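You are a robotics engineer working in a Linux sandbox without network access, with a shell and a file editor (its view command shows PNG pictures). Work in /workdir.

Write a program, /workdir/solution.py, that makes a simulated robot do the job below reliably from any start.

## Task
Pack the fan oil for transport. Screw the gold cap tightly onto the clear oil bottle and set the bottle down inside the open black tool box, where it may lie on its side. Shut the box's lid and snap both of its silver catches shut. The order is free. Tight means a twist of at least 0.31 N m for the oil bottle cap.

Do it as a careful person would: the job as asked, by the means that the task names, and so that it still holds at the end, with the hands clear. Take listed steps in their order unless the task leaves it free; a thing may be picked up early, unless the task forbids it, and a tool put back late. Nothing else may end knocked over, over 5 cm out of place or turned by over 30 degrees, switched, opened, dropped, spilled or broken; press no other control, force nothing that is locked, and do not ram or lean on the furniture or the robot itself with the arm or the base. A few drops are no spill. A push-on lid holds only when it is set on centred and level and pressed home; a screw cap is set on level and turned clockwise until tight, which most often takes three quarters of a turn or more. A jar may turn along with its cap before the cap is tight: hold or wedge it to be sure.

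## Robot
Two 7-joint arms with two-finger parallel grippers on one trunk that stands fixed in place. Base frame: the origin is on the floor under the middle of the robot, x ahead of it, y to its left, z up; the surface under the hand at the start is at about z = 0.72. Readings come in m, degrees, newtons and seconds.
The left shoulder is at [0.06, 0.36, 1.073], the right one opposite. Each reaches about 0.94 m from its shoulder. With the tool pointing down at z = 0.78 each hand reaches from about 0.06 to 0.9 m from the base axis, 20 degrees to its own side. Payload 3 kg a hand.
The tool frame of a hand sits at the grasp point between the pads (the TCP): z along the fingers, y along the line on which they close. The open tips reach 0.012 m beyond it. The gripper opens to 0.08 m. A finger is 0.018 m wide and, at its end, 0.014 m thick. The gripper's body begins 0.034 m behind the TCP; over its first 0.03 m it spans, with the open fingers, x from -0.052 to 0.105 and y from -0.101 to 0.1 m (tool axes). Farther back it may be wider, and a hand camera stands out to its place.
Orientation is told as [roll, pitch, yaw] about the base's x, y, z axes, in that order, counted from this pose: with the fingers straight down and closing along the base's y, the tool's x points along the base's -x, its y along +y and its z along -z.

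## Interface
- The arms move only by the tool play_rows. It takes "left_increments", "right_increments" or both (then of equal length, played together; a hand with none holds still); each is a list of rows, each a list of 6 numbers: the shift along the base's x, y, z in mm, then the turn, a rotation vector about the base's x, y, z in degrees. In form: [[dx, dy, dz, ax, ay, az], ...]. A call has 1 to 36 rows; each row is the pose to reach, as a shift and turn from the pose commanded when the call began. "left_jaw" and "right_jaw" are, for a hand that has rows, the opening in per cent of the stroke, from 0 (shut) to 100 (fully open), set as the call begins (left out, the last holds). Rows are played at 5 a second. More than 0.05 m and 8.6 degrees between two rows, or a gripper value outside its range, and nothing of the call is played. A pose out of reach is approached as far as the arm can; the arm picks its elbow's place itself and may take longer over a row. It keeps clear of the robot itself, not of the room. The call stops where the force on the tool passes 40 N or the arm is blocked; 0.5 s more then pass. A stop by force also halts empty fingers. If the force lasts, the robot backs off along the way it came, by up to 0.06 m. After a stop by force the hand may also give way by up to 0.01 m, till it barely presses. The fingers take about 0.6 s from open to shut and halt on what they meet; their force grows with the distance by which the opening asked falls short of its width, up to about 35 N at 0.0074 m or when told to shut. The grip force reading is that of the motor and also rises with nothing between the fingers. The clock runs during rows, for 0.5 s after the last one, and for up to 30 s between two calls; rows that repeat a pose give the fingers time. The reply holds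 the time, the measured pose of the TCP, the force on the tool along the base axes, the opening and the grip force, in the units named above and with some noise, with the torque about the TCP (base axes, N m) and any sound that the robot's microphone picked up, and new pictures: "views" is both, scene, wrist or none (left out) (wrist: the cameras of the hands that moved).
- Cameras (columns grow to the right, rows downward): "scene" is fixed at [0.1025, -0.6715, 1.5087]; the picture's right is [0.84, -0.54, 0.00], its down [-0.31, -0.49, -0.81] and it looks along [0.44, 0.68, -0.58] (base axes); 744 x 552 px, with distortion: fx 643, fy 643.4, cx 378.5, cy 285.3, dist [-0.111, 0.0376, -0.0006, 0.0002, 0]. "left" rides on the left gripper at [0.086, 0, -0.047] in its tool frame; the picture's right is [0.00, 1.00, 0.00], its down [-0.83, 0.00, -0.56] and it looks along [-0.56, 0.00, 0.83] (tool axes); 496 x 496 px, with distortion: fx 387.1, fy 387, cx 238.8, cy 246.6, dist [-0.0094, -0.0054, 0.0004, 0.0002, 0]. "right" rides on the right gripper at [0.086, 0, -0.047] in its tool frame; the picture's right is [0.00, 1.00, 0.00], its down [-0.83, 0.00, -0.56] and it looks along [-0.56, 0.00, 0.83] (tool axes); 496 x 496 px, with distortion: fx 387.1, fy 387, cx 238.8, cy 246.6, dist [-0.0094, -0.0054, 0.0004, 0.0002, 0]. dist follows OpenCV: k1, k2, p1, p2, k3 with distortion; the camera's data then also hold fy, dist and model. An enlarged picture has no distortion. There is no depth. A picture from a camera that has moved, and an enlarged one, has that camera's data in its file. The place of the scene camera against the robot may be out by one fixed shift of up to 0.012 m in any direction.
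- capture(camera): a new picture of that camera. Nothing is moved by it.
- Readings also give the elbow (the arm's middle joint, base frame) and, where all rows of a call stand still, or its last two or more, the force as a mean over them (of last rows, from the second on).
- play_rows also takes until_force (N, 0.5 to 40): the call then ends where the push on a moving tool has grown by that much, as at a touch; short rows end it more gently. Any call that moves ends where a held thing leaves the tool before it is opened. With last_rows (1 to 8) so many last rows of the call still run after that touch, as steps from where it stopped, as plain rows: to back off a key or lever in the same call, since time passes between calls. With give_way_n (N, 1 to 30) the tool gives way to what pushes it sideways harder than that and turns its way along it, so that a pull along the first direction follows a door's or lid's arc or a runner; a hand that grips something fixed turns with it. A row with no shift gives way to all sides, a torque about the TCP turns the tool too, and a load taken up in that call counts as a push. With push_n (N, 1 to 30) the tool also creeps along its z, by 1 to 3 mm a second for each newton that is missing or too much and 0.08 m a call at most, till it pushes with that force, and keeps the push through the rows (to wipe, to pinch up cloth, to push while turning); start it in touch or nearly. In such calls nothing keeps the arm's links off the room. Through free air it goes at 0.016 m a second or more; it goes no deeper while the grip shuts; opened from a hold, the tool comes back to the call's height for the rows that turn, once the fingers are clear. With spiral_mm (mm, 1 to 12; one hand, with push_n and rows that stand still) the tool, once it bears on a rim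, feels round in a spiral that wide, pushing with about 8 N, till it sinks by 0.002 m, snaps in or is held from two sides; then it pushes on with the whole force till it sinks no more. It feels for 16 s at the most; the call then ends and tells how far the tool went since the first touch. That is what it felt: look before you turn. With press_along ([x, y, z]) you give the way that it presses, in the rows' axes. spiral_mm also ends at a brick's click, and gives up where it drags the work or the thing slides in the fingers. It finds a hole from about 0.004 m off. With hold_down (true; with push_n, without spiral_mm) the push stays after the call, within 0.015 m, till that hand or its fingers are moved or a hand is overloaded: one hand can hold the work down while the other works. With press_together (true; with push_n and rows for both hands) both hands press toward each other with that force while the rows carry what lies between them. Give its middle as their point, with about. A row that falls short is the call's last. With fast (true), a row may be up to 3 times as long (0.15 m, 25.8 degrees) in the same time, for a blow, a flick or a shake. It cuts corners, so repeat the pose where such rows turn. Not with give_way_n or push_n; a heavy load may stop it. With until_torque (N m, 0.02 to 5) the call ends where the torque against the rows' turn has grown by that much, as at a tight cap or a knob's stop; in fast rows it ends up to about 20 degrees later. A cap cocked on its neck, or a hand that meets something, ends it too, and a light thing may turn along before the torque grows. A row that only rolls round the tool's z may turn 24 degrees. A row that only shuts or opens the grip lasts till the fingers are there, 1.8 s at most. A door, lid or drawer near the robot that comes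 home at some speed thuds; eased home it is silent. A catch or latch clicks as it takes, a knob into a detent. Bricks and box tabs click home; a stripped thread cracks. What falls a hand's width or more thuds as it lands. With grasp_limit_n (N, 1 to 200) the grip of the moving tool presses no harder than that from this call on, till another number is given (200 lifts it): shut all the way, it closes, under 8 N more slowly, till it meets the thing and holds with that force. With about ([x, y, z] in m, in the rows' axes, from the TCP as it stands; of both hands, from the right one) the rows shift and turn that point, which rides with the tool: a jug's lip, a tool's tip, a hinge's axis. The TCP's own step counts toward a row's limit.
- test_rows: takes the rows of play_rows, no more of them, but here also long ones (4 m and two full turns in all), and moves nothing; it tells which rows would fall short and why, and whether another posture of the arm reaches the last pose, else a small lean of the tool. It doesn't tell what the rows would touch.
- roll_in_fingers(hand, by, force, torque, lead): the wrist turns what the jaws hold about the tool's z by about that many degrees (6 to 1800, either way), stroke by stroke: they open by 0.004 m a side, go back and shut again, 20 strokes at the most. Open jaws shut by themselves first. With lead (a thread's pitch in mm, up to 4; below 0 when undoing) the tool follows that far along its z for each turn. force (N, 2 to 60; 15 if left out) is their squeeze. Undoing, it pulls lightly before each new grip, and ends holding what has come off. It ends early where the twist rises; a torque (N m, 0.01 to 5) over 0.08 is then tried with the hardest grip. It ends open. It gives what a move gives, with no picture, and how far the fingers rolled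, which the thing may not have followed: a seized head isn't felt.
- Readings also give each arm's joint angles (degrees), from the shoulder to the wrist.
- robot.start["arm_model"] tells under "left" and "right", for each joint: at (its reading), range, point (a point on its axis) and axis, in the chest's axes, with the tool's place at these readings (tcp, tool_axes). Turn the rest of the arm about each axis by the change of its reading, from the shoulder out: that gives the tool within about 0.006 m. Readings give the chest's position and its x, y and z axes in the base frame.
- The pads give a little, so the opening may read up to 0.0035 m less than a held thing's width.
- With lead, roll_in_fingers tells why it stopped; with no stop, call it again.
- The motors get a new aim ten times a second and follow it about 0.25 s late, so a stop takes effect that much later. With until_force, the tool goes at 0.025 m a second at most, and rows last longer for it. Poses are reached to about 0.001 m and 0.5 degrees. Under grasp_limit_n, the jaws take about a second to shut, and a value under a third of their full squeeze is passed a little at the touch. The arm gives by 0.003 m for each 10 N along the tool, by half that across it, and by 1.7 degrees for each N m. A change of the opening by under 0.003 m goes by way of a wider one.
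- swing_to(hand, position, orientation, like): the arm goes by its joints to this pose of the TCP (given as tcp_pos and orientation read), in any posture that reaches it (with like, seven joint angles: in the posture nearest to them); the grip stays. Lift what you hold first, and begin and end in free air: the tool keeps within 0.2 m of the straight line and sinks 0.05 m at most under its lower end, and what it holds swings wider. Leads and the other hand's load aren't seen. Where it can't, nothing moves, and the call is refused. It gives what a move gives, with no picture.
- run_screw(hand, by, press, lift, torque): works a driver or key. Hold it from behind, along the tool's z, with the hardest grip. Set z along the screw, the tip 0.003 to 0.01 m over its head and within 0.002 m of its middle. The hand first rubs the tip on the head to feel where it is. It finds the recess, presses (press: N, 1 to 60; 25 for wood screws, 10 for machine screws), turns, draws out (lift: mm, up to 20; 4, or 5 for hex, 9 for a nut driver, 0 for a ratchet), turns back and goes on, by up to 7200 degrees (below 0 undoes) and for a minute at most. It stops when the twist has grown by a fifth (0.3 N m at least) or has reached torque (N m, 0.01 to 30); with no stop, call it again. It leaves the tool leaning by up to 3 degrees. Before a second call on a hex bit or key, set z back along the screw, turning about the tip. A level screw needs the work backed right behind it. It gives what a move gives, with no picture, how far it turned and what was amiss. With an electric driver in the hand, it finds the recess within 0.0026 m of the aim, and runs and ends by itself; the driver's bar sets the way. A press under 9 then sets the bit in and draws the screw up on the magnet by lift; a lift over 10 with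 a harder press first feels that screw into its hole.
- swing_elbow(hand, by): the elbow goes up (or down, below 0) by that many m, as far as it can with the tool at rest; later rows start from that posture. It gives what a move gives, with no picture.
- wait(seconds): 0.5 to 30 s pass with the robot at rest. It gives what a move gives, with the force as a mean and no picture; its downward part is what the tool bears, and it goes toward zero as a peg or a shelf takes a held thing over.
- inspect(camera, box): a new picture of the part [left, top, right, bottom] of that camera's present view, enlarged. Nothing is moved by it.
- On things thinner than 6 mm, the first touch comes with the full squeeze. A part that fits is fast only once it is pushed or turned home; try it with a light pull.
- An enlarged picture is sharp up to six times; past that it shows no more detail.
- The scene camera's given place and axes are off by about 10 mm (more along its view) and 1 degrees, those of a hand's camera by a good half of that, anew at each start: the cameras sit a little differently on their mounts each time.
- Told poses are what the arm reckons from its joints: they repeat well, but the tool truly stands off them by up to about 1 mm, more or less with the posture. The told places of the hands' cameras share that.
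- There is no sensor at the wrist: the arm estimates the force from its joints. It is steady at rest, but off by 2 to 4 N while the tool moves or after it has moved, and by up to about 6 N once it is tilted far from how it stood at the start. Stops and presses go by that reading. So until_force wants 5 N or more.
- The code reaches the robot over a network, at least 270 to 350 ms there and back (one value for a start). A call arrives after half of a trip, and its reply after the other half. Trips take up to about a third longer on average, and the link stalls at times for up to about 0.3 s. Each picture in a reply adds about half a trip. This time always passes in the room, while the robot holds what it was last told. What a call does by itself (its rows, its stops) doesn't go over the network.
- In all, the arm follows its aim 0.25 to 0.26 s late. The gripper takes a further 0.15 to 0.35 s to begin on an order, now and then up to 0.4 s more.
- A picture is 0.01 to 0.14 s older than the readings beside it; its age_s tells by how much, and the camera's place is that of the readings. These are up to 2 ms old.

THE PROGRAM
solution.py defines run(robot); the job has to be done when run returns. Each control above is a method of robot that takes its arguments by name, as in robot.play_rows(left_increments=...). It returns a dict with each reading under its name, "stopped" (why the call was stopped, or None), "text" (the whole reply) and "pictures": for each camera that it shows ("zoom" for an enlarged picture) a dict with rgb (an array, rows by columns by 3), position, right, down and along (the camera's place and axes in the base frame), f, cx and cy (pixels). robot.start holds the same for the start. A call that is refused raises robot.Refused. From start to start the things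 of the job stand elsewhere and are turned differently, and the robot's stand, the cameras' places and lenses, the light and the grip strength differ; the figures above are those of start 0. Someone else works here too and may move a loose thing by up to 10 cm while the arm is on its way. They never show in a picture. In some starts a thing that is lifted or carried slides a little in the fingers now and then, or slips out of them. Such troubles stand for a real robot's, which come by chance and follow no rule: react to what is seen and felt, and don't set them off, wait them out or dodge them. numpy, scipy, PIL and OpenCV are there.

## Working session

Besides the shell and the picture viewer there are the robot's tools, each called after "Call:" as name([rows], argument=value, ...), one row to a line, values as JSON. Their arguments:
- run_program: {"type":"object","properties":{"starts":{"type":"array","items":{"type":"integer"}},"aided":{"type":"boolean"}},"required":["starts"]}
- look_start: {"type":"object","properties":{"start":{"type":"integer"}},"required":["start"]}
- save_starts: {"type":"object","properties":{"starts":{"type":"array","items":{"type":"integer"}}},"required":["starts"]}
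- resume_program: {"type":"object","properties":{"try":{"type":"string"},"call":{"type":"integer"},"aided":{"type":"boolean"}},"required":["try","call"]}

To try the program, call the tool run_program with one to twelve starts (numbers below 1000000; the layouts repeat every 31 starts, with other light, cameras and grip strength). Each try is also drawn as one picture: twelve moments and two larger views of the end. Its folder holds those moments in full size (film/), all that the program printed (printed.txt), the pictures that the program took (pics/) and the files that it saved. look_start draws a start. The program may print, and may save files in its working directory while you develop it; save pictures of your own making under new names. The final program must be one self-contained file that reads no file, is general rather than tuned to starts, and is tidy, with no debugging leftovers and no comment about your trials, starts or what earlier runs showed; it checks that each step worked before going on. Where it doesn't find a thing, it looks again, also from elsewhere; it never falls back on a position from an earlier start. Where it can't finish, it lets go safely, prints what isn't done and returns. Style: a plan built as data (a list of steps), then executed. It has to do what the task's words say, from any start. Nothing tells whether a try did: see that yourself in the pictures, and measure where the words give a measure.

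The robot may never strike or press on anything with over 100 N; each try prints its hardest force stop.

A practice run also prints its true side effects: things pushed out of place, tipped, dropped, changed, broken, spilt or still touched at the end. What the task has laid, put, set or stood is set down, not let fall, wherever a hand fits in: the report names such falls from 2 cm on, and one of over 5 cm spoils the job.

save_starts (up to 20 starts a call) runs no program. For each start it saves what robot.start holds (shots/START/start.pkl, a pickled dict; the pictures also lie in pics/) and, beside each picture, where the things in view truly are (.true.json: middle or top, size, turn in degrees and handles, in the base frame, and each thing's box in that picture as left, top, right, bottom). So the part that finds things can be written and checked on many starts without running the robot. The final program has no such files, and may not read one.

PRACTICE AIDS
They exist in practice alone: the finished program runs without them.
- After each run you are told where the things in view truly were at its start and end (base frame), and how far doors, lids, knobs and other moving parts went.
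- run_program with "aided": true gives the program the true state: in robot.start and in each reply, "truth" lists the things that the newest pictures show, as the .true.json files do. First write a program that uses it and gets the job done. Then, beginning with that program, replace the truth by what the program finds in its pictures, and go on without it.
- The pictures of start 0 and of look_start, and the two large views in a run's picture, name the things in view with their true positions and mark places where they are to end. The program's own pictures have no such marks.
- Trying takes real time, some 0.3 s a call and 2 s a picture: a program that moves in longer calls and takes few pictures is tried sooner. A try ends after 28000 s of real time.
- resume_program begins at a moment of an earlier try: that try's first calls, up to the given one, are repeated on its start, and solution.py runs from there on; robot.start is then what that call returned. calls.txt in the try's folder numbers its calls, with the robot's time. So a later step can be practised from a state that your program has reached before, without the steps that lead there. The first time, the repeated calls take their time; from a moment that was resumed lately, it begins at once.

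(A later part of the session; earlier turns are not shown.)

```bash
cd /workdir && cat src/c_arms.py src/d_hand.py
```

```text
# ---------------------------------------------------------------- where the arms fit

ORIGIN = Pose(np.zeros(3), np.eye(3))
TABLE = Block(ORIGIN, (0.25, -2, 0), (2, 2, TABLE_Z))
SMALL_THINGS = Block(ORIGIN, (0.25, -2, 0), (2, 2, TABLE_Z + 0.04))
FIXTURES = [Block(ORIGIN, (-2, -2, 0), (2, -0.8, 3)),                       # beyond the work space
            Block(ORIGIN, (-0.1, -0.42, 0), (0.14, 0.42, 0.74), 0.02),      # the trunk
            Block(ORIGIN, (0.06, 0.36, 0.7), (0.06, 0.36, 1.05), 0.11),     # the shoulders
            Block(ORIGIN, (0.06, -0.36, 0.7), (0.06, -0.36, 1.05), 0.11)]
GRIPPER = [Block(ORIGIN, (-0.012, -0.094, -0.064), (0.012, 0.094, -0.042), 0.008),
           Block(ORIGIN, (-0.01, -0.08, -0.082), (0.01, 0.08, -0.082), 0.022),
           Block(ORIGIN, (-0.046, -0.016, -0.09), (-0.03, 0.016, -0.044), 0.006),
           Block(ORIGIN, (0.076, -0.012, -0.068), (0.104, 0.012, -0.045), 0.011),   # the camera
           Block(ORIGIN, (0.04, 0, -0.085), (0.085, 0, -0.085), 0.022),
           Block(ORIGIN, (0, -0.06, -0.135), (0, 0.06, -0.135), 0.03),
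           Block(ORIGIN, (0, 0, -0.245), (0, 0, -0.125), 0.047)]
SWING = np.array([35, 35, 35, 35, 60, 60, 150])     # the most that each joint turns in one swing


def fingers(opening):
    blocks = []
    for (low, high, thick), side in itertools.product(((-0.01, 0.01, 0.012), (-0.032, -0.02, 0.022)), (-1, 1)):
        inner, outer = sorted((side * (opening / 2 + 0.002), side * (opening / 2 + thick)))
        blocks.append(Block(ORIGIN, (-0.007, inner, low), (0.007, outer, high), 0.002))
    return blocks


def carried(blocks, tool):
    """Blocks of the tool's frame, in the base frame."""
    return [block._replace(frame=tool @ block.frame) for block in blocks]


def clearance(room, centres, radii):
    """The least gap between the blocks of a room and each set of balls."""
    return np.min([(block.distance(centres) - radii).min(-1) for block in room], axis=0)


def tool_clearance(room, tools, parts, enough=0.04):
    """For each pose of the tool, the least gap between these parts of it and the room, up to enough."""
    balls = np.vstack([part.balls() for part in parts])
    centres, radii = balls[:, :3], balls[:, 3]
    middle = (centres.min(0) + centres.max(0)) / 2
    reach = (np.linalg.norm(centres - middle, axis=1) + radii).max()
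    middles, gap = tools.p + tools.R @ middle, np.full(len(tools.p), enough)
    for block in room:
        near = block.distance(middles) - reach < gap
        if near.any():
            placed = tools.p[near, None] + centres @ tools.R[near].swapaxes(1, 2)
            gap[near] = np.minimum(gap[near], clearance([block], placed, radii))
    return gap


class Option(NamedTuple):
    """One of several ways of the tool, all with as many poses, that would serve."""
    way: list
    cost: float = 0.0


class Move(NamedTuple):
    """A chosen way, with the arm's postures at its beginning and its end, and the room that it fits."""
    way: list
    cost: float
    first: np.ndarray
    last: np.ndarray
    room: list


class Arm:
    """One arm's kinematics. Postures are rows of seven joint angles, and tools are rows of poses."""

    def __init__(self, start, hand):
        model = start["arm_model"][hand]
        chest = Pose(np.array(start["chest position"]), np.array(start["chest axes"]).T)
        self.rest = np.array(model["at"])
        self.points = chest.to_base(model["point"])
        self.axes = unit(np.array(model["axis"]) @ chest.R.T)
        self.tool = chest @ Pose(np.array(model["tcp"]), np.array(model["tool_axes"]).T)
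        self.sense = np.sign(self.axes[0][2])   # the two arms count their rolls opposite ways
        self.low, self.high = np.array(model["range"]).T + [[5], [-5]]
        self.low[3], self.high[5] = 34, 140     # neither a straight elbow nor a folded wrist

    def forward(self, postures):
        """The tools, and each joint's points and axes."""
        R, shift, points, axes = np.tile(np.eye(3), (len(postures), 1, 1)), 0.0, [], []
        for point, axis, angle in zip(self.points, self.axes, np.radians(postures - self.rest).T):
            points.append(R @ point + shift)
            axes.append(R @ axis)
            R = R @ Rotation.from_rotvec(angle[:, None] * axis).as_matrix()
            shift = points[-1] - R @ point
        return Pose(R @ self.tool.p + shift, R @ self.tool.R), np.array(points), np.array(axes)

    def solve(self, goals, postures, rounds):
        """The postures that the least joint motion leads to, and which of them reach their goals."""
        for _ in range(rounds):
            tools, points, axes = self.forward(postures)
            miss = np.c_[goals.p - tools.p, 0.3 * np.radians(turn_between(tools.R, goals.R))]
            slope = np.concatenate([np.cross(axes, tools.p - points), 0.3 * axes], -1).swapaxes(0, 1)
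            pull = np.linalg.solve(slope.swapaxes(1, 2) @ slope + 1e-4 * np.eye(6), miss[..., None])
            change = np.degrees(slope @ pull)[..., 0]
            change /= np.maximum(np.abs(change).max(1, keepdims=True) / 20, 1)
            postures = np.clip(postures + change, self.low, self.high)
        return postures, np.linalg.norm(miss, axis=1) < 0.001

    def seeds(self, place):
        """Postures from which to look for those that reach a place."""
        toward = self.sense * bearing(place - self.points[0])
        return [[toward - 0.8 * swivel, 15, swivel, 110, forearm, 70, wrist]
                for swivel, forearm, wrist in itertools.product((0, -45, 45), (0, -80, 80), (-135, 45))]

    def links(self, postures):
        """The arm from its elbow to its wrist as capsules: two ends and a radius."""
        _, points, axes = self.forward(postures)
        elbow, wrist, to_elbow = points[3], points[4], -self.sense * axes[4]
        return [(points[2], (points[0] + 3 * points[2]) / 4, 0.065),
                (elbow - 0.05 * axes[3], elbow + 0.05 * axes[3], 0.07),
                (wrist, wrist + 0.36 * to_elbow, 0.062),
                (wrist + 0.08 * axes[5], wrist + 0.04 * axes[5] + 0.2 * to_elbow, 0.052),
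                (wrist, points[6] - 0.107 * self.sense * axes[6], 0.052)]

    def link_clearance(self, room, postures):
        links = self.links(postures)
        centres = np.concatenate([np.linspace(a, b, 6, axis=1) for a, b, _ in links], axis=1)
        return clearance(room, centres, np.repeat([radius for _, _, radius in links], 6))

    def blocks(self, posture, parts):
        """The arm and the parts on its tool, for the other arm to keep clear of."""
        tools, _, _ = self.forward(posture[None])
        return ([capsule(a[0], b[0], radius) for a, b, radius in self.links(posture[None])]
                + carried(parts, tools.rows(0)))

    def best_move(self, options, now, room, opening, onward=False, moving=None):
        """The option that the arm follows with most room and ease, or None.

        Onward ways begin in the present posture. Moving holds further blocks for each pose.
        """
        if not options:
            return None
        stages = []
        for index in range(len(options[0].way)):
            legs = [(option.way[max(index - 1, 0)], option.way[index]) for option in options]
            before, after = (Pose(*map(np.array, zip(*poses))) for poses in zip(*legs))
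            blocks = room + moving[index] if moving else room
            stages += [(tools, blocks) for tools in between(before, after, 0.045, 12)]

        cost = np.array([option.cost for option in options], float)
        for parts, needed, liked in ((GRIPPER, 0.005, 0.03), (fingers(opening), 0.002, 0.012)):
            gap = np.min([tool_clearance(blocks, tools, parts) for tools, blocks in stages], axis=0)
            cost += np.where(gap < needed, np.inf, ramp(gap, liked, 0) ** 2)

        best, ranked = None, np.argsort(cost, kind="stable")[:np.isfinite(cost).sum()]
        for batch in np.split(ranked, range(48, len(ranked), 48)):
            if not len(batch) or best and best.cost < cost[batch[0]] + 0.1:
                break
            seeds = np.array([[now] if onward else self.seeds(options[index].way[0].p) for index in batch])
            for index, first, last, strain in self.follow(stages, np.repeat(batch, seeds.shape[1]), np.vstack(seeds)):
                total = cost[index] + strain + abs(first[2]) / 500 + np.abs(first - now).sum() / 2000
                if not best or total < best.cost:
                    best = Move(options[index].way, total, first, last, room)
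        return best

    def follow(self, stages, chosen, seeds):
        """Of the chosen ways, those that the arm gets through, with its first and last posture and its strain."""
        first, _ = self.solve(stages[0][0].rows(chosen), seeds, 20)
        last, strain = first, np.zeros(len(chosen))
        for tools, blocks in stages:
            last, reached = self.solve(tools.rows(chosen), last, 3)
            gap = self.link_clearance(blocks, last)
            margin = np.minimum(last - self.low, self.high - last).min(1)
            strain = np.maximum(strain, ramp(gap, 0.08, 0) ** 2 + ramp(margin, 25, 0) ** 2)
            good = reached & (gap > 0.015)
            chosen, first, last, strain = chosen[good], first[good], last[good], strain[good]
            if not len(chosen):
                break
        return zip(chosen, first, last, strain)

    def route(self, start, goal, home, room, parts):
        """The shortest chain of postures from start to goal that the joints can swing through, or None."""
        def gaps(postures):
            tools, _, _ = self.forward(postures)
            return tools, np.minimum(tool_clearance(room, tools, parts), self.link_clearance(room, postures))

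        def clear(a, b, wanted):
            tools, gap = gaps(np.linspace(stops[a], stops[b], int(np.abs(stops[b] - stops[a]).max() / 2) + 2))
            from_ends = np.linalg.norm(tools.p[:, None] - ends.p, axis=-1)
            near_ends = np.minimum(end_gaps - 0.003, 0.6 * end_gaps) + 3 * wanted * from_ends
            return (gap > np.minimum(near_ends.min(1), wanted)).all()

        stops = [start, goal, home]
        ends, end_gaps = gaps(np.array(stops[:2]))
        for end in (0, 1):
            tool = ends.rows(end)
            backs = (0, -0.1 * tool.R[:, 2], 0.15 * unit((self.points[0] - tool.p) * [1, 1, 0]))
            shifts = np.array([rise * UP + back for rise in (0, 0.06, 0.16, 0.3) for back in backs][1:])
            stops += list(self.solve(ends.rows([end] * len(shifts)).shifted(shifts),
                                     np.tile(stops[end], (len(shifts), 1)), 20)[0])
        effort = 1 + np.abs((np.array(stops)[:, None] - stops) / SWING).max(-1)

        for wanted in (0.03, 0.012):
            queue, reached = [(0.0, 0.0, (0,))], set()
            while queue:
                _, spent, order = heapq.heappop(queue)
                last = order[-1]
                if last in reached or len(order) > 1 and not clear(order[-2], last, wanted):
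                    continue
                if last == 1:
                    return [stops[index] for index in order]
                reached.add(last)
                for index, more in enumerate(effort[last]):
                    to_goal = 0 if index == 1 else effort[index, 1]
                    heapq.heappush(queue, (spent + more + to_goal, spent + more, (*order, index)))
        return None


# ---------------------------------------------------------------- moving a hand

class Trouble(Exception):
    """A step's check failed."""


def require(condition, otherwise):
    if not condition:
        raise Trouble(otherwise)


class Hand:
    """One arm with its gripper and camera."""

    def __init__(self, robot, name):
        self.robot, self.name, self.reply = robot, name, robot.start
        self.arm = Arm(robot.start, name)
        self.side = np.sign(self.arm.points[0][1])
        self.mount = np.zeros(6)
        self.load = None        # the cap, or the bottle held by its cap, as a block in the tool's frame
        self.taken_at = None    # the tool's pose where it took the load
        self.variety = 0.0      # grows with each trouble, so that other ways get their turn
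        self.chance = np.random.default_rng(0)
        parked = Pose(np.array([0.42, 0.42 * self.side, 1.25]), pointing_down(0))
        self.home = self.plan([Option([parked])], FIXTURES).first

    @property
    def pose(self):
        return tool_pose(self.reply, self.name)

    @property
    def posture(self):
        return np.array(self.reply[f"{self.name}_joint angles"])

    @property
    def width(self):
        return self.reply[f"{self.name}_width"]

    @property
    def parts(self):
        return GRIPPER + fingers(self.width) + ([self.load] if self.load else [])

    def holds(self, radius):
        return -0.004 < self.width - 2 * radius < 0.002

    def look(self):
        picture = self.robot.capture(camera=self.name)["pictures"][self.name]
        return View(picture, self.pose, self.width, self.mount)

    def plan(self, options, room, opening=None, **more):
        options = [Option(way, cost + self.variety * self.chance.random()) for way, cost in options]
        return self.arm.best_move(options, self.posture, room, self.width if opening is None else opening, **more)

    def take_in(self, reply):
        """Keeps a call's readings. Tells whether the call ran without a stop."""
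        self.reply = reply
        if self.load and (not self.holds(CAP_RADIUS) or "left the tool" in str(reply["stopped"])):
            self.load = None
            raise Trouble(f"the {self.name} hand lost what it held")
        return not reply["stopped"]

    def play(self, way, step=0.02, angle=7.0, **settings):
        """Moves the tool through the poses. Tells whether it went all the way without a stop."""
        poses = through([self.pose, *way], step, angle)
        while poses:
            start, part, poses = self.pose, poses[:36], poses[36:]
            rows = [np.r_[1000 * (pose.p - start.p), turn_between(start.R, pose.R)].tolist() for pose in part]
            if not self.take_in(self.robot.play_rows(**{f"{self.name}_increments": rows}, **settings)):
                return False
        return True

    def go(self, *way, **settings):
        """Moves the tool through free air."""
        arrived = self.play(way, **settings) and np.linalg.norm(self.pose.p - way[-1].p) < 0.005
        require(arrived, f"the {self.name} hand fell short ({self.reply['stopped'] or 'out of reach'})")

    def settle(self, pose, within=0.0003):
        """Moves the tool to a pose as exactly as it will go."""
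        for _ in range(4):
            self.go(pose)
            if level_distance(self.pose.p, pose.p) < within:
                break

    def touch(self, pose):
        """Moves the tool gently toward a pose. Tells whether something stopped it.

        The force reading can jump in free air, so a stop counts only if a second push gets no farther.
        """
        for _ in range(6):
            before = self.pose.p
            if self.play([pose], step=0.004, until_force=6):
                return False
            if np.linalg.norm(self.pose.p - before) < 0.002:
                break
        return True

    def grip(self, opening):
        if opening:
            self.load = None
        self.play([self.pose] * 2, **{f"{self.name}_jaw": 100 * opening / JAW_STROKE})

    def let_go(self):
        self.grip(min(self.width + SLACK, JAW_STROKE))

    def release(self, clear, ease=0.0005):
        """Takes the push off what the fingers hold, opens them and goes clear."""
        self.play([self.pose.shifted(ease * UP)])
        self.let_go()
        self.go(clear)

    def travel(self, posture, room):
        """Swings the arm to a posture, round what is in the room."""
        route = self.arm.route(self.posture, posture, self.home, room, self.parts)
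        require(route, f"the {self.name} arm has no clear way")
        for before, after in zip(route, route[1:]):
            swings = int(np.ceil(np.max(np.abs(after - before) / SWING)))
            for like in np.linspace(before, after, swings + 1)[1:]:
                tool = self.arm.forward(like[None])[0].rows(0)
                with warnings.catch_warnings():
                    warnings.simplefilter("ignore")     # a level tool has more than one set of angles
                    angles = Rotation.from_matrix(tool.R @ FINGERS_DOWN).as_euler("xyz", degrees=True)
                reply = self.robot.swing_to(hand=self.name, position=tool.p.tolist(),
                                            orientation=angles.tolist(), like=like.tolist())
                require(self.take_in(reply), f"the {self.name} arm was stopped on its way")
```

```bash
cd /workdir && cat src/b_vision.py
```

```text
# ---------------------------------------------------------------- pictures

def tool_pose(reply, hand):
    tilt = Rotation.from_euler("xyz", reply[f"{hand}_orientation"], degrees=True).as_matrix()
    return Pose(np.array(reply[f"{hand}_tcp_pos"], float), tilt @ FINGERS_DOWN)


def ramp(value, zero, one):
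    return np.clip((value - zero) / (one - zero), 0, 1)


class View:
    """A hand camera's picture. The mount (shift and turn) corrects the camera's told place."""

    def __init__(self, picture, tool, width, mount):
        self.picture, self.tool, self.width = picture, tool, width
        self.rgb = picture["rgb"]
        self.told = Pose(np.array(picture["position"], float),
                         np.array([picture["right"], picture["down"], picture["along"]]).T)
        self.camera = self.mounted(mount)
        self.focal = np.array([picture["f"], picture.get("fy", picture["f"])])
        self.centre = np.array([picture["cx"], picture["cy"]])
        self.dist = np.array(picture.get("dist", np.zeros(5)), float)

    def mounted(self, mount):
        return Pose(self.told.to_base(mount[:3]),
                    self.told.R @ Rotation.from_rotvec(mount[3:]).as_matrix())

    def remounted(self, mount):
        return View(self.picture, self.tool, self.width, mount)

    def project(self, points):
        local = self.camera.from_base(points)
        xy = local[..., :2] / np.maximum(local[..., 2:], 0.01)
        r2 = np.minimum((xy ** 2).sum(-1, keepdims=True), 1.0)
        return self.centre + self.focal * xy * (1 + self.dist[0] * r2 + self.dist[1] * r2 ** 2)

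    def rays(self, pixels):
        """Directions, in the camera's axes, in which these pixels look."""
        xy = (np.asarray(pixels, float).reshape(-1, 1, 2) - self.centre) / self.focal
        xy = cv2.undistortPoints(xy, np.eye(3), self.dist).reshape(-1, 2)
        return unit(np.c_[xy, np.ones(len(xy))])

    def silhouette(self, *hulls, shrink=1):
        mask = np.zeros([size // shrink for size in self.rgb.shape[:2]], np.uint8)
        for points in hulls:
            corners = cv2.convexHull(self.project(points).astype(np.float32))
            cv2.fillConvexPoly(mask, ((corners + 0.5) // shrink).astype(np.int32), 1)
        return mask

    @staticmethod
    def sample(image, pixels):
        return ndimage.map_coordinates(image, [pixels[..., 1], pixels[..., 0]], order=1)

    def sees(self, pixels):
        return self.sample(self.unhidden, pixels) > 0.99

    @cached_property
    def unhidden(self):
        """One where the hand's own fingers don't hide the room."""
        half = self.width / 2
        finger = np.array([[x, half + y, z] for x in (-0.011, 0.011) for y, z in (
            (-0.002, 0.014), (0.017, 0.014), (-0.002, -0.034), (0.034, -0.034), (0.03, -0.015))])
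        hidden = self.silhouette(*(self.tool.to_base(finger * [1, side, 1]) for side in (-1, 1)))
        return (hidden == 0).astype(np.float32)

    @cached_property
    def tones(self):
        """Brightness, red over blue and red over green, as logarithms, less those of the table."""
        red, green, blue = cv2.split(np.log(cv2.GaussianBlur(self.rgb.astype(np.float32), (0, 0), 0.7) + 8))
        tones = np.stack([(red + green) / 2, red - blue, red - green])
        seen = tones[:, ::4, ::4][:, self.unhidden[::4, ::4] > 0]
        warmth = seen[1] + seen[2]
        wood = seen[:, np.abs(warmth - np.percentile(warmth, 85)) < 0.06]
        return tones - np.median(wood, axis=1)[:, None, None]

    @cached_property
    def dark(self):
        return -2 * np.exp(self.tones[0] / 2)

    @cached_property
    def black(self):
        return ramp(self.tones[0], -0.1, -0.6) * ramp(self.tones[1], -0.14, -0.3)

    @cached_property
    def black_gain(self):
        return cv2.resize((self.black - 0.35) * self.unhidden, None, fx=0.25, fy=0.25,
                          interpolation=cv2.INTER_AREA)

    @cached_property
    def gold(self):
        return cv2.GaussianBlur(ramp(self.tones[1], 0.1, 0.5) * ramp(self.tones[2], 0.55, 0.35), (0, 0), 1.0)

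    @cached_property
    def warm(self):
        return self.tones[1]

    @cached_property
    def blue(self):
        return self.tones[0] + self.tones[2] / 2 - self.tones[1]


def calibrate(views):
    """The mount that makes features matched between the views of one hand's camera agree."""
    sift = cv2.SIFT_create(2500, contrastThreshold=0.012, edgeThreshold=12, enable_precise_upscale=True)
    features = []
    for view in views:
        grey = (255 * (cv2.cvtColor(view.rgb, cv2.COLOR_RGB2GRAY) / 255) ** 0.7).astype(np.uint8)
        mask = cv2.erode(view.unhidden.astype(np.uint8), np.ones((61, 61), np.uint8))
        points, codes = sift.detectAndCompute(grey, mask)
        if len(points) > 10:
            features.append((view, view.rays([point.pt for point in points]),
                             np.sqrt(codes / codes.sum(1, keepdims=True))))

    def miss(mount, view_a, rays_a, view_b, rays_b):
        a, b = view_a.mounted(mount), view_b.mounted(mount)
        base, rays_a, rays_b = unit(b.p - a.p), rays_a @ a.R.T, rays_b @ b.R.T
        across_a, across_b = np.cross(base, rays_a), np.cross(base, rays_b)
        spread = np.sqrt((across_a ** 2).sum(-1) + (across_b ** 2).sum(-1))
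        return np.einsum("...i,...i", across_a, rays_b) / spread * view_a.focal[0]

    mount, matches = np.zeros(6), []
    for (view_a, rays_a, codes_a), (view_b, rays_b, codes_b) in itertools.combinations(features, 2):
        if np.linalg.norm(view_a.told.p - view_b.told.p) < 0.04:
            continue
        unlike = np.sqrt(np.maximum(2 - 2 * codes_a @ codes_b.T, 0))
        unlike[np.abs(miss(mount, view_a, rays_a[:, None], view_b, rays_b[None])) > 16] = 2
        best, two = unlike.argmin(1), np.partition(unlike, 1, axis=1)
        good = ((two[:, 0] < np.minimum(0.75 * two[:, 1], 0.42))
                & (unlike.argmin(0)[best] == np.arange(len(best))))
        matches.append((view_a, rays_a[good], view_b, rays_b[best[good]]))

    def misses(m):
        return np.concatenate([miss(m, *match) for match in matches] + [m[:3] * 60, m[3:] * 30])

    for scale in (4, 1.2, 0.4):
        mount = least_squares(misses, mount, loss="cauchy", f_scale=scale, x_scale=0.01).x
    return mount


class Look(NamedTuple):
    """How a convex part shows in a view."""
    image: str                  # the view's image in which the part is bright
    contrast: float             # the least fall of that image at an edge
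    hidden_by: tuple = ()       # the other parts that may hide its outline


def outline_edges(view, hulls, index, look, reach):
    """Where the look's image falls most steeply across the outline of one convex hull.

    Gives the outline's points as weights on the hull's points, their outward normals, the edges
    found near them, and the number of points that were looked at.
    """
    corners = view.project(hulls[index])
    order = cv2.convexHull(corners.astype(np.float32), returnPoints=False).ravel()
    sides = corners[np.roll(order, -1)] - corners[order]
    lengths = np.linalg.norm(sides, axis=1)
    ends = np.cumsum(lengths)
    along = np.linspace(0, ends[-1], int(np.clip(ends[-1] / 4, 24, 240)), endpoint=False)
    side = np.searchsorted(ends, along, side="right")
    rest = (ends[side] - along) / lengths[side]
    weights = np.zeros((len(along), len(corners)))
    weights[np.arange(len(along)), order[side]] = rest
    weights[np.arange(len(along)), np.roll(order, -1)[side]] = 1 - rest
    points = weights @ hulls[index]
    pixels, normals = view.project(points), unit(sides[side][:, ::-1] * [1, -1])
    offsets = np.arange(-reach - 1, reach + 1.1, 0.25)
    lines = pixels[:, None] + offsets[:, None] * normals[:, None]
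    looked = view.sees(lines).all(1) & (view.camera.from_base(points)[:, 2] > 0.04)
    for other in look.hidden_by:
        looked &= view.sample(view.silhouette(hulls[other]).astype(np.float32), lines).max(1) == 0
    profile = view.sample(getattr(view, look.image), lines)
    fall = profile[:, :-8] - profile[:, 8:]
    steepest = np.argmax(fall * (1 - 0.3 * (offsets[4:-4] / reach) ** 2), axis=1)
    found = looked & (fall[np.arange(len(fall)), steepest] > look.contrast)
    edges = pixels + offsets[4:-4][steepest, None] * normals
    return weights[found], normals[found], edges[found], int(looked.sum())


def fit_outline(views, shape, values, scales, looks, reaches):
    """Adjusts values until the hulls that shape(values) gives lie on edges in the views.

    There is one look for each hull. Also gives the share of the outline that lies on edges.
    """
    values, scales, share = np.array(values, float), np.array(scales, float), 0.0
    for reach in reaches:
        hulls, found, looked = shape(values), [], 0
        for view, (index, look) in itertools.product(views, enumerate(looks)):
            *edges, count = outline_edges(view, hulls, index, look, reach)
            found.append((view, index, *edges))
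            looked += count
        if sum(len(item[2]) for item in found) < 12:
            return values, 0.0

        def misses(change):
            moved = shape(values + change * scales)
            return np.concatenate([((view.project(weights @ moved[index]) - edges) * normals).sum(1)
                                   for view, index, weights, normals, edges in found])

        fit = least_squares(lambda change: np.r_[misses(change), 0.05 * change], np.zeros(len(values)),
                            loss="cauchy", f_scale=max(reach / 5, 0.6), diff_step=None, max_nfev=25)
        share = float((np.abs(misses(fit.x)) < 1.5).sum() / looked)
        values = values + fit.x * scales
    return values, share


def mean_over(views, measure, least=2):
    """The mean of measure(view), which gives values and where they count, over the views."""
    total, count = 0.0, 0.0
    for view in views:
        value, counts = measure(view)
        total, count = total + value * counts, count + counts
    return total / np.maximum(count, min(least, len(views)))


def behind(blocks, eye, points):
    """Which points the blocks hide from the eye."""
    hidden = np.zeros(np.shape(points)[:-1], bool)
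    for block in blocks:
        start = block.frame.from_base(eye)
        way = block.frame.from_base(points) - start + 1e-9
        cuts = np.stack([(np.array(block.low) - block.radius - start) / way,
                         (np.array(block.high) + block.radius - start) / way])
        enter, leave = cuts.min(0).max(-1), cuts.max(0).min(-1)
        hidden |= (enter < leave) & (enter > 0) & (enter < 1)
    return hidden


def behind_box(eye, points, box):
    """Which points the box hides from the eye; those inside it show through its opening."""
    body, lid = box.body_block(), box.lid_blocks()[0]
    rise = eye - points
    at_rim = points + rise * (TABLE_Z + BOX_HEIGHT - 0.006 - points[..., 2:]) / rise[..., 2:]
    through_opening = (body.distance(points) < 0) & (body.distance(at_rim) < -0.005)
    return behind([lid], eye, points) | behind([body], eye, points) & ~through_opening


# ---------------------------------------------------------------- finding things

def fit_box(views, box, reaches=(14, 8, 8, 4, 3)):
    """The box as its dark outline shows it, starting from a guess, and how well that fits."""
    looks = [Look("dark", 0.15, (1,)), Look("dark", 0.15, (0,))] if box.lid else [Look("dark", 0.15)]
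    values, share = fit_outline(views, lambda v: ToolBox(*v, box.lid).hulls(), [box.x, box.y, box.yaw],
                                [0.002, 0.002, 0.5], looks, reaches)
    return ToolBox(*map(float, values), box.lid), share


def box_cover(views, box):
    """How much black the box's upper part covers in the views, less what else it covers."""
    upper_half = box.body_block()._replace(low=(-BOX_HALF_LENGTH, -BOX_HALF_WIDTH, BOX_HEIGHT / 2))
    hulls = [upper_half.corners(), box.lid_blocks()[0].corners()]
    return sum(float((view.black_gain * view.silhouette(*hulls, shrink=4)).sum()) for view in views)


def most_covering(views, box, steps):
    """Slides and turns a box's shape until it covers the most black. Gives the cover and the box."""
    best = box_cover(views, box), box
    for step in steps:
        last = None
        while last is not best:
            last = best
            for move in np.vstack([np.eye(3), -np.eye(3)]) * [step, step, 300 * step]:
                moved = best[1].moved(*move)
                best = max(best, (box_cover(views, moved), moved), key=itemgetter(0))
    return best


def find_box(views):
    """The open box, looked for from the blackest place on the table, and how well it fits."""
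    points = grid(TABLE_AREA, 0.01) + above((0, 0), BOX_HEIGHT / 2)

    def black(view):
        pixels = view.project(points)
        return view.sample(view.black, pixels), view.sees(pixels)

    (x, y, _), _ = best_of(points, cv2.blur(mean_over(views, black, least=len(views)), (21, 21)))
    rough = sorted((most_covering(views, ToolBox(x, y, yaw), (0.04,)) for yaw in range(0, 360, 45)),
                   key=itemgetter(0))
    _, box = max((most_covering(views, box, (0.02, 0.008)) for _, box in rough[-3:]), key=itemgetter(0))
    return fit_box(views, box)


def refind_box(views, box):
    """The box where it was or somewhere near, and how well it fits.

    A sheen on the lid can shift the black along the box, so several places in that line are tried.
    """
    near, _ = fit_box(views, most_covering(views, box, (0.04, 0.02, 0.008))[1])
    guesses = [box, *(near.moved(shift, 0, 0) for shift in np.arange(-0.15, 0.16, 0.025))]
    return max((fit_box(views, guess) for guess in guesses), key=itemgetter(1))


def find_bottle(views, box, area=TABLE_AREA):
    """The place where all the views show an upright column paler than both its sides."""
    places = grid(area, 0.005)

    def column(view):
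        pale = cv2.GaussianBlur(-view.warm, (0, 0), 1.0)
        sideways = unit(np.cross(places - view.camera.p, UP))
        values, counts = 0.0, 0.0
        for height in (0.03, 0.05, 0.065, 0.08, 0.095):
            middle = places + above((0, 0), height)
            pixels = [view.project(middle + sideways * d) for d in (-0.027, -0.013, 0.013, 0.027)]
            left, in_left, in_right, right = (view.sample(pale, p) for p in pixels)
            counts_here = view.sees(pixels[0]) & view.sees(pixels[3]) & ~behind_box(view.camera.p, middle, box)
            step = np.minimum(in_left, in_right) - np.maximum(left, right)
            values, counts = values + ramp(step, 0, 0.1) * counts_here, counts + counts_here
        return values / np.maximum(counts, 1), counts / 5

    score = mean_over(views, column, least=3)
    return best_of(places, score * (box.body_block().distance(places + above((0, 0), 0.05)) > 0.015))


def find_gold(views, box, points):
    """Of these points, the one where the views best show a gold spot of the cap's size."""
    def spot(view):
        ring = revolved(((1, 0),), 8) @ view.camera.R.T
        inside = np.mean([view.sample(view.gold, view.project(points + 0.007 * d)) for d in ring], axis=0)
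        outside = np.mean([view.sample(view.gold, view.project(points + 0.026 * d)) for d in ring], axis=0)
        return inside - 2 * outside, view.sees(view.project(points)) & ~behind_box(view.camera.p, points, box)

    return best_of(points, mean_over(views, spot, least=3))


def find_cap(views, box):
    """The cap's middle at any height up to the bottle's top, looked for along the rays to gold spots."""
    heights, points = TABLE_Z + np.arange(0.008, 0.15, 0.002), [np.zeros((1, 3))]
    for view in views:
        _, _, sizes, middles = cv2.connectedComponentsWithStats((view.gold > 0.5).astype(np.uint8))
        for middle in middles[1:][sizes[1:, cv2.CC_STAT_AREA] > 25]:
            ray = view.camera.R @ view.rays(middle)[0]
            points.append(view.camera.p + np.outer(heights - view.camera.p[2], ray / ray[2]))
    points = np.vstack(points)
    low, high = np.transpose(TABLE_AREA)
    points[:, :2] = np.clip(points[:, :2], low, high)
    return find_gold(views, box, points)


def free_room(views, box, points, step):
    """For a grid on a surface, how far each point is from anything that looks unlike that surface."""
    def alike(view):
        pixels = view.project(points)
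        seen = view.sees(pixels) & ~behind_box(view.camera.p, points, box)
        if seen.sum() < 100:
            return 0.0, np.zeros_like(seen)
        tones = np.stack([view.sample(cv2.blur(tone, (3, 3)), pixels) for tone in view.tones], -1)
        off = np.abs(tones - np.median(tones[seen], axis=0)) / [0.8, 0.25, 0.15]
        return ramp(off.max(-1), 1.4, 0.6), seen

    plain = mean_over(views, alike) > 0.6
    return ndimage.distance_transform_edt(np.pad(plain, 1))[1:-1, 1:-1] * step


CAP_POINTS = revolved(((CAP_RADIUS, -CAP_HEIGHT / 2), (CAP_RADIUS, CAP_HEIGHT / 2 - 0.001),
                       (CAP_RADIUS - 0.001, CAP_HEIGHT / 2)))
BODY_POINTS = revolved(BOTTLE_PROFILE)
RING_POINTS = revolved(((RING_RADIUS, RING_HEIGHT - 0.001), (RING_RADIUS, RING_HEIGHT + 0.001)))
CAP_LOOK, RING_LOOK, BODY_LOOK = Look("warm", 0.08), Look("warm", 0.04), Look("blue", 0.05)


def spot_cap(view, box, middle):
    """The middle of an upright cap near this point and at its height, or None."""
    middle, gold = find_gold([view], box, grid(around(middle, 0.1), 0.004) + middle * UP)
    place, share = fit_outline([view], lambda v: [CAP_POINTS + [*v, middle[2]]], middle[:2],
                               [0.001] * 2, [CAP_LOOK], (16, 8, 4, 3))
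    note("spot cap", place, gold, share)
    return np.array([*place, middle[2]]) if gold > 0.3 and share > 0.4 else None


def spot_ring(view, box, middle):
    """The middle of the open bottle's ring at this point or near it, or None."""
    guesses = middle, find_bottle([view], box, around(middle, 0.06))[0]
    place, share = max((fit_outline([view], lambda v: [BODY_POINTS + above(v, 0), RING_POINTS + above(v, 0)],
                                    guess[:2], [0.001] * 2, [BODY_LOOK, RING_LOOK], (30, 16, 8, 4, 3))
                        for guess in guesses), key=itemgetter(1))
    note("spot ring", place, share)
    return above(place, RING_HEIGHT) if share > 0.4 else None


def on_table(values, height, tilt):
    """The pose at x and y whose z is tilted toward a yaw; these are the three values."""
    return Pose(above(values, height), turn(UP, values[2]) @ turn([0, 1, 0], tilt))


def fit_on_table(view, box, middle, height, attitudes, hulls, looks):
    """The pose of a cap near this point at which the hulls in its frame fit the view, or None.

    It is fitted from each of the (tilt, yaw) attitudes; in doubt, an upright one is preferred.
    """
    middle, gold = find_gold([view], box, grid(around(middle, 0.1), 0.004) + above((0, 0), height))

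    def fit(tilt, yaw):
        values, share = fit_outline([view], lambda v: [on_table(v, height, tilt).to_base(hull) for hull in hulls],
                                    [*middle[:2], yaw], [0.001, 0.001, 2], looks, (16, 8, 4, 3))
        note("  fit", tilt, yaw, values, share) if share > 0.5 else None
        return on_table(values, height, tilt), share

    pose, share = max(itertools.starmap(fit, attitudes), key=lambda found: found[1] + 0.15 * found[0].R[2, 2])
    note("on table", pose.p, pose.R[:, 2], gold, share)
    return pose if gold > 0.3 and share > 0.4 else None


def spot_lying_bottle(view, box, middle):
    """The foot and axis of the bottle that lies with its cap near this point, or None."""
    cap = fit_on_table(view, box, middle, BOTTLE_RADIUS, [(90, yaw) for yaw in range(0, 360, 12)],
                       [CAP_POINTS, BODY_POINTS - CAP_ON_BOTTLE * UP], [CAP_LOOK, BODY_LOOK])
    return cap and cap.shifted(-CAP_ON_BOTTLE * cap.R[:, 2])


def spot_loose_cap(view, box, middle):
    """The loose cap near this point, with z toward its closed end, or None. Its open end is darker than its rim."""
    cap = fit_on_table(view, box, middle, CAP_HEIGHT / 2, [(0, 0), *((90, yaw) for yaw in range(0, 180, 30))],
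                       [CAP_POINTS], [CAP_LOOK])
    if not cap:
        return None
    end = along(cap.p, cap.R[:, 2] * cap.from_base(view.camera.p)[2])
    inside, rim = (view.sample(view.tones[0], view.project(end.to_base(revolved(((radius, CAP_HEIGHT / 2),)))))
                   for radius in (0.008, CAP_RADIUS - 0.001))
    note("hollow", np.median(rim - inside), np.percentile(rim - inside, [25, 75]), np.median(inside))
    return along(cap.p, -end.R[:, 2]) if np.median(rim - inside) > 0.2 else end


def shows_bottle(view, bottle):
    """Whether the bottle's body shows at this pose, or has slid a little from it."""
    shift, share = fit_outline([view], lambda v: [bottle.to_base(BODY_POINTS + v)], np.zeros(3), [0.001] * 3,
                               [BODY_LOOK], (30, 16, 8, 4, 3))
    note("shows bottle", share, shift)
    return share > 0.55 and np.linalg.norm(shift) < 0.025
```

```bash
cd /workdir/dev && ls && cat wrap.py hook_drop.py t_lying.py fake.py t_rel.py out.sh ed.py
```

```text
a.txt
b.txt
cal0.py
common.py
dig.py
e1.py
e2.py
e3.py
e4.py
e5.py
ed.py
exp.sh
fake.py
hook_capturn.py
hook_drop.py
kin0.py
layouts.py
load.py
looks.py
m1.png
mont.py
mounts.pkl
ortho0.py
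out.sh
src_v1
src_v2
t_bias.py
t_bias2.py
t_cap3d.py
t_capatt.py
t_catch.py
t_hang.py
t_lid.py
t_lid2.py
t_lidstate.py
t_lying.py
t_plan.py
t_refind.py
t_rel.py
t_ring.py
t_shape.py
t_vis.py
tab.py
v1.py
v2.py
v3.py
vis0.py
wrap.py
xlib.py


# ---- development recorder (not part of the final program)
import pickle as _pickle, sys as _sys, time as _time, traceback as _tb
np.set_printoptions(precision=4, suppress=True, linewidth=200)
_log, _state = [], {"step": "", "t": 0.0}


def _fmt(x):
    if isinstance(x, (float, np.floating)): return f"{x:.4g}"
    if isinstance(x, ToolBox): return f"Box({x.x:.4f},{x.y:.4f},{x.yaw:.1f},{x.lid})"
    if isinstance(x, (list, tuple)): return "[" + ",".join(map(_fmt, x)) + "]"
    return str(x)


def note(*a):
    if len(a) == 1 and str(a[0]) == "": return
    if str(a[0]) == "STEP": _state["step"] = a[1]
    print(f"{_state['t']:6.1f}", *map(_fmt, a), file=_state["out"], flush=True)


def truth(reply):
    return " ".join(f"{t['name'][-6:]}{t['centre']}y{t.get('yaw')}t{t.get('tilt')}" for t in reply.get("truth") or [] if t["name"].startswith("oil bottle")) + \
           " ".join(f" {t['name'][:1]}{t['name'][-3:]}={t['now']}" for t in reply.get("truth") or [] if "tool box" in t["name"] and "now" in t)


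def yaws(robot):
    if not robot.start.get("truth"): return ""
    T = {t["name"]: t for t in robot.capture(camera="right").get("truth") or []}
    try: return (T["oil bottle cap"]["yaw"] - T["oil bottle"]["yaw"]) % 360
    except Exception: return "?"


class _Recorder:
    def __init__(self, robot):
        self._robot, self.start, self.Refused, self.last, self.n = robot, robot.start, robot.Refused, None, 0

    def __getattr__(self, name):
        def call(**k):
            self.n += 1
            r = self.last = getattr(self._robot, name)(**k)
            _state["t"] = r.get("time", _state["t"])
            if r.get("stopped") or r.get("heard"): note("  !", self.n, str(r.get("stopped"))[11:75], r.get("heard") or "")
            if name == "swing_to":
                d = np.abs(np.array(r[k["hand"] + "_joint angles"]) - k["like"]).max()
                if d > 5: note("  ! posture off", self.n, d, np.round(k["like"]), r[k["hand"] + "_joint angles"])
            if "out of reach" in r.get("text", ""): note("  ! reach", self.n, k.get("hand", ""))
            return r
        return call


_look, _run = Hand.look, run


def _logged_look(self):
    view = _look(self)
    picture = dict(view.picture, rgb=cv2.imencode(".png", view.rgb)[1])
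    _log.append(dict(step=_state["step"], t=_state["t"], hand=self.name, picture=picture, tool=tuple(view.tool), width=view.width,
                     mount=self.mount.copy(), truth=self.robot.last.get("truth"), call=self.robot.n))
    note("  look", len(_log) - 1, "call", self.robot.n, self.name[0], view.tool.p, view.width, truth(self.robot.last))
    return view


Hand.look = _logged_look


def run(robot):
    _state["out"] = open("out.txt", "w")
    try:
        _run(_Recorder(robot))
    except Exception as e:
        _tb.print_exc(file=_state["out"]); print("FAILED in", _state["step"], repr(e))
    note("END cpu", _time.process_time())
    _pickle.dump(_log, open("looks.pkl", "wb"))

# test: the fingers let go once while the cap, and once while the bottle, is carried
_drops = {"cap": DROP_CAP, "bottle": DROP_BOTTLE}
_approach = Job.approach
def _dropping(self, hand, move):
    way = _approach(self, hand, move)
    if hand.load:
        kind = "cap" if hand.load.high[2] == 0 else "bottle"
        if _drops[kind]:
            _drops[kind] -= 1
            if not _drops[kind]:
                if kind == "bottle": hand.go(hand.pose._replace(R=turn(heading(1e5 * hand.pose.p[0]), 14) @ hand.pose.R))
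                else: hand.go(Pose(hand.pose.p + 0.05 * unit((hand.taken_at.p - hand.pose.p) * [1, 1, 0]), turn(heading(1e5 * hand.pose.p[0]), 14) @ hand.pose.R))
                hand.grip(0.05)
                raise Trouble("TEST DROP")
    return way
Job.approach = _dropping
from fake import *
rng=np.random.default_rng(int(sys.argv[1]))
S.note=lambda *a:None
for n in map(int,sys.argv[2:]):
    R=Fake(n); out=[]
    while len(out)<4:
        job=S.Job(R); job.box=R.box; job.on_table=[R.bottle.p,R.cap.p,*R.box.frame.to_base([[x, y, 0] for x in (-0.18, 0.18) for y in (-0.09, 0.09)])]
        c=R.bottle.p*[1,0,1]+[0,min(R.bottle.p[1],0.2),0]+np.r_[rng.normal(0,0.05,2),0]; yaw=rng.uniform(-180,180); a=S.heading(yaw)
        foot=S.above(c-0.06*a,0.0195)
        if R.box.body_block().distance(np.linspace(foot,foot+0.137*a)).min()<0.02: continue
        B=[S.along(foot,a)]; log=[]; job.cap=S.along(foot+0.125*a,S.UP)
        S.examine=lambda *a:B[0]; S.free_room=lambda v,b,p,s:np.full(p.shape[:-1],0.07)
        def mot(job,hand,move,radius=0):
            S.require(move,'no'); g,l=move.way[1],move.way[-2]; B[0]=S.Pose(S.above(l.to_base(g.from_base(B[0].p)),0.0195),l.R@g.R.T@B[0].R); log.append(('draw' if radius else 'up')+'%.1f'%move.cost); return l.p
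        S.move_on_table=mot
        try: S.stand_bottle_up(job)
        except S.Trouble: log.append('XXX')
        out.append(('%4.0f d%.2f/%.2f '%(yaw,*R.box.body_block().distance([foot+0.125*a,foot])) if len(log)>1 or 'XXX' in log else '')+' '.join(log))
    print(n,' | '.join(out),flush=True)
"""Kinematic stand-in: checks planning and control flow only (vision replaced by the truth)."""
import os; os.environ['OMP_NUM_THREADS']=os.environ['OPENBLAS_NUM_THREADS']='1'
import glob,sys,types,pickle,time,io,contextlib,traceback
import numpy as np
from layouts import L
from dataclasses import replace
from scipy.spatial.transform import Rotation as Rot
import warnings; warnings.simplefilter('ignore')
S=types.ModuleType('_sol'); sys.modules['_sol']=S
src=''.join(open(f).read() for f in sorted(glob.glob('/workdir/src/[a-z]_*.py'))); fn=f'/tmp/_fake{os.getpid()}.py'; open(fn,'w').write(src)
exec(compile(src,fn,'exec'),S.__dict__)
np.set_printoptions(precision=3,suppress=True,linewidth=200)
class Fake:
    class Refused(Exception): pass
    def __init__(s,n):
        s.start=pickle.load(open(f'/workdir/shots/{n}/start.pkl','rb')); T=L[n]; b=T['tool box']; c=b.get('top',b.get('centre'))
        s.box=S.ToolBox(c[0],c[1],b['yaw']); s.bottle=S.along(S.above(T['oil bottle']['centre'],0),S.UP)
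        s.cap=S.along(S.above(T.get('oil bottle cap',{}).get('centre',(0.57,0.27)),0.012),S.UP); s.on=False
        if n==19: s.cap=s.cap.shifted([-0.05,0.05,0])
        s.arm={h:S.Arm(s.start,h) for h in S.HANDS}
        for h,a in s.arm.items(): a.low,a.high=np.array(s.start['arm_model'][h]['range'],float).T
        s.q={h:np.array(s.start[h+'_joint angles']) for h in S.HANDS}; s.w={h:0.08 for h in S.HANDS}; s.held=None; s.n=0; s.hi=0; s.swung=0
    def tool(s,h): return s.arm[h].forward(s.q[h][None])[0].rows(0)
    def reply(s,**k):
        r=dict(stopped=None,text='',time=0); s.n+=1
        for h in S.HANDS:
            t=s.tool(h); r.update({h+'_tcp_pos':t.p,h+'_orientation':Rot.from_matrix(t.R@S.FINGERS_DOWN).as_euler('xyz',degrees=True),h+'_width':s.w[h],h+'_joint angles':s.q[h],h+'_ft_force':[0,0,0],h+'_ft_torque':[0,0,0.2*s.n*(h=='right')]})
        r.update(k); return r
    def follow(s):
        if s.held:
            s.cap=s.tool(s.held[0])@s.held[1]
            if s.on: s.bottle=s.cap.shifted(-0.125*s.cap.R[:,2]); s.hi=max(s.hi,s.bottle.p[2]-0.72)
    def swing_to(s,hand,position,orientation,like):
        s.q[hand]=np.array(like); s.follow(); s.swung+=bool(s.held and s.held[0]==hand); return s.reply()
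    def wait(s,seconds): return s.reply()
    def play_rows(s,until_force=None,**k):
        h='left' if 'left_increments' in k else 'right'; t=s.tool(h)
        if h+'_jaw' in k:
            s.w[h]=k[h+'_jaw']*0.0008
            if s.w[h]==0:
                if np.linalg.norm(t.p-s.cap.p)<0.014: s.w[h]=0.024; s.held=h,S.Pose(t.from_base(s.cap.p),t.R.T@s.cap.R)
                elif S.bottle_block(s.bottle).distance(t.p)<0: s.w[h]=0.038 if s.on else 0.02
            elif s.held and s.held[0]==h:
                s.held=None
                if s.cap.p[2]>0.83: s.on=True; s.cap=s.bottle.shifted(0.125*S.UP)
                elif not s.on:
                    z=s.cap.R[:,2]; s.cap=S.along(S.above(s.cap.p,0.012),z*([0,0,1] if abs(z[2])>0.7 else [1,1,0]))
        for row in k[h+'_increments']:
            g=S.Pose(t.p+np.array(row[:3])/1000-0.0015*S.UP*('push_n' in k),Rot.from_rotvec(row[3:],degrees=True).as_matrix()@t.R); z=s.cap.p[2]
            s.q[h]=s.arm[h].solve(S.Pose(g.p[None],g.R[None]),s.q[h][None],5)[0][0]; s.follow()
            if s.w[h]==0.02:
                s.bottle=S.along(S.above(g.p,0),S.UP)
                if until_force: return s.reply(stopped='force')
            if until_force and s.held and row[2]<0:
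                low=(0.845+0.004*s.box.holds(s.cap.p) if s.cap.R[2,2]>0.7 else 0.7395) if s.on else 0.8475 if np.linalg.norm((s.cap.p-s.bottle.p)[:2])<0.01 else 0.732
                if s.cap.p[2]<low:
                    g=g.shifted((low-s.cap.p[2])*S.UP); s.q[h]=s.arm[h].solve(S.Pose(g.p[None],g.R[None]),s.q[h][None],5)[0][0]; s.follow()
                    return s.reply(stopped='force')
        if s.w[h]>0.07 and not s.held and s.box.lid_blocks()[0].distance(t.p)<0.01: s.box=replace(s.box,lid=0)
        return s.reply(heard='click' if s.w[h]==0 else None)
def trial(n,setup=None,verbose=False):
    R=Fake(n); notes=[]
    if setup: setup(R)
    S.note=lambda *a:notes.append(a)
    S.Hand.look=lambda self:types.SimpleNamespace(tool=self.pose,remounted=lambda m:None)
    S.calibrate=lambda v:np.ones(6)*1e-9
    S.find_box=lambda v:(R.box,1); S.refind_box=lambda v,b:(R.box,1)
    S.find_cap=lambda v,b:(R.cap.p,1); S.find_bottle=lambda v,b,*a:(R.bottle.p*[1,1,0],float(R.bottle.R[2,2]>0.9))
    S.spot_cap=lambda v,b,m:np.r_[R.cap.p[:2],m[2]]; S.spot_ring=lambda v,b,m:S.above(R.bottle.p,0.11)
    S.shows_bottle=lambda *a:True; S._tb=traceback
    S.spot_loose_cap=lambda v,b,m:R.cap; S.spot_lying_bottle=lambda v,b,m:R.bottle
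    def free(views,box,pts,step):
        if step<0.005: return 0.04-np.min([np.linalg.norm((box.frame.from_base(pts)-[x,y,0])[...,:2],axis=-1) for x,y in((0,-0.06),(-0.02,0.05))],0)
        return np.minimum(np.linalg.norm((pts-R.bottle.p)[...,:2],axis=-1)-0.03,0.07)
    S.free_room=free
    if 'patch' in globals(): patch(R)
    out=io.StringIO(); t=time.time()
    with contextlib.redirect_stdout(out):
        try: S.run(R)
        except Exception: print(traceback.format_exc()[-900:])
    msg=[l for l in out.getvalue().splitlines() if not l.startswith('The cap took')]
    f=lambda k:[a for a in notes if a[0]==k]
    print(n,'calls',R.n,'cpu %.0f'%(time.time()-t),'hi %.2f'%R.hi,'swung',R.swung,'carry',[round(float(a[2][0]),1) if a[2] else None for a in f('carry')],*msg,flush=True)
    if verbose:
        for a in notes: print('   ',*a)
if __name__=='__main__':
    for n in sys.argv[1:]:
        if n!='-v': trial(int(n),verbose='-v' in sys.argv)
import sys,glob,pickle,os,re
for pre in sys.argv[1:]:
  for d in sorted(glob.glob(f'/workdir/runs/{pre}*')):
    out=[]
    for r in pickle.load(open(d+'/looks.pkl','rb')):
        T={t['name']:t for t in r['truth'] or []}
        if 'oil bottle cap' in T and 'oil bottle' in T and r['step'].startswith(('screw','pick up the b','tighten','stand')):
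            x=(r['step'][:3],int((T['oil bottle cap']['yaw']-T['oil bottle']['yaw'])%360))
            if not out or abs(out[-1][1]-x[1])>1: out.append(x)
    print(os.path.basename(d),out,[(a[1]-b[1])%360 for a,b in zip(out,out[1:])],re.findall(r'twist of (\S+)',open(d+'/printed.txt').read()))
#!/bin/bash
# out.sh RUN_DIR [from-pattern]
grep -E "^ *[0-9]+\.[0-9] |Error|Trouble" /workdir/runs/$1/out.txt | grep -v -E "look [0-9] " | sed -E 's/ ?(tlid=105.0|[rl]tch=60.1)//g; s/ +/ /g' | awk -v p="${2:-.}" '$0~p{f=1} f' | cut -c1-${3:-190}
def sub(p,a,b,n=1):
    p='/workdir/src/'+p; s=open(p).read(); assert a in s,(p,a); open(p,'w').write(s.replace(a,b,n))
def cut(p,a,b,new):
    p='/workdir/src/'+p; s=open(p).read(); i=s.index(a); j=s.index(b,i) if b else len(s); open(p,'w').write(s[:i]+new+s[j:])
```

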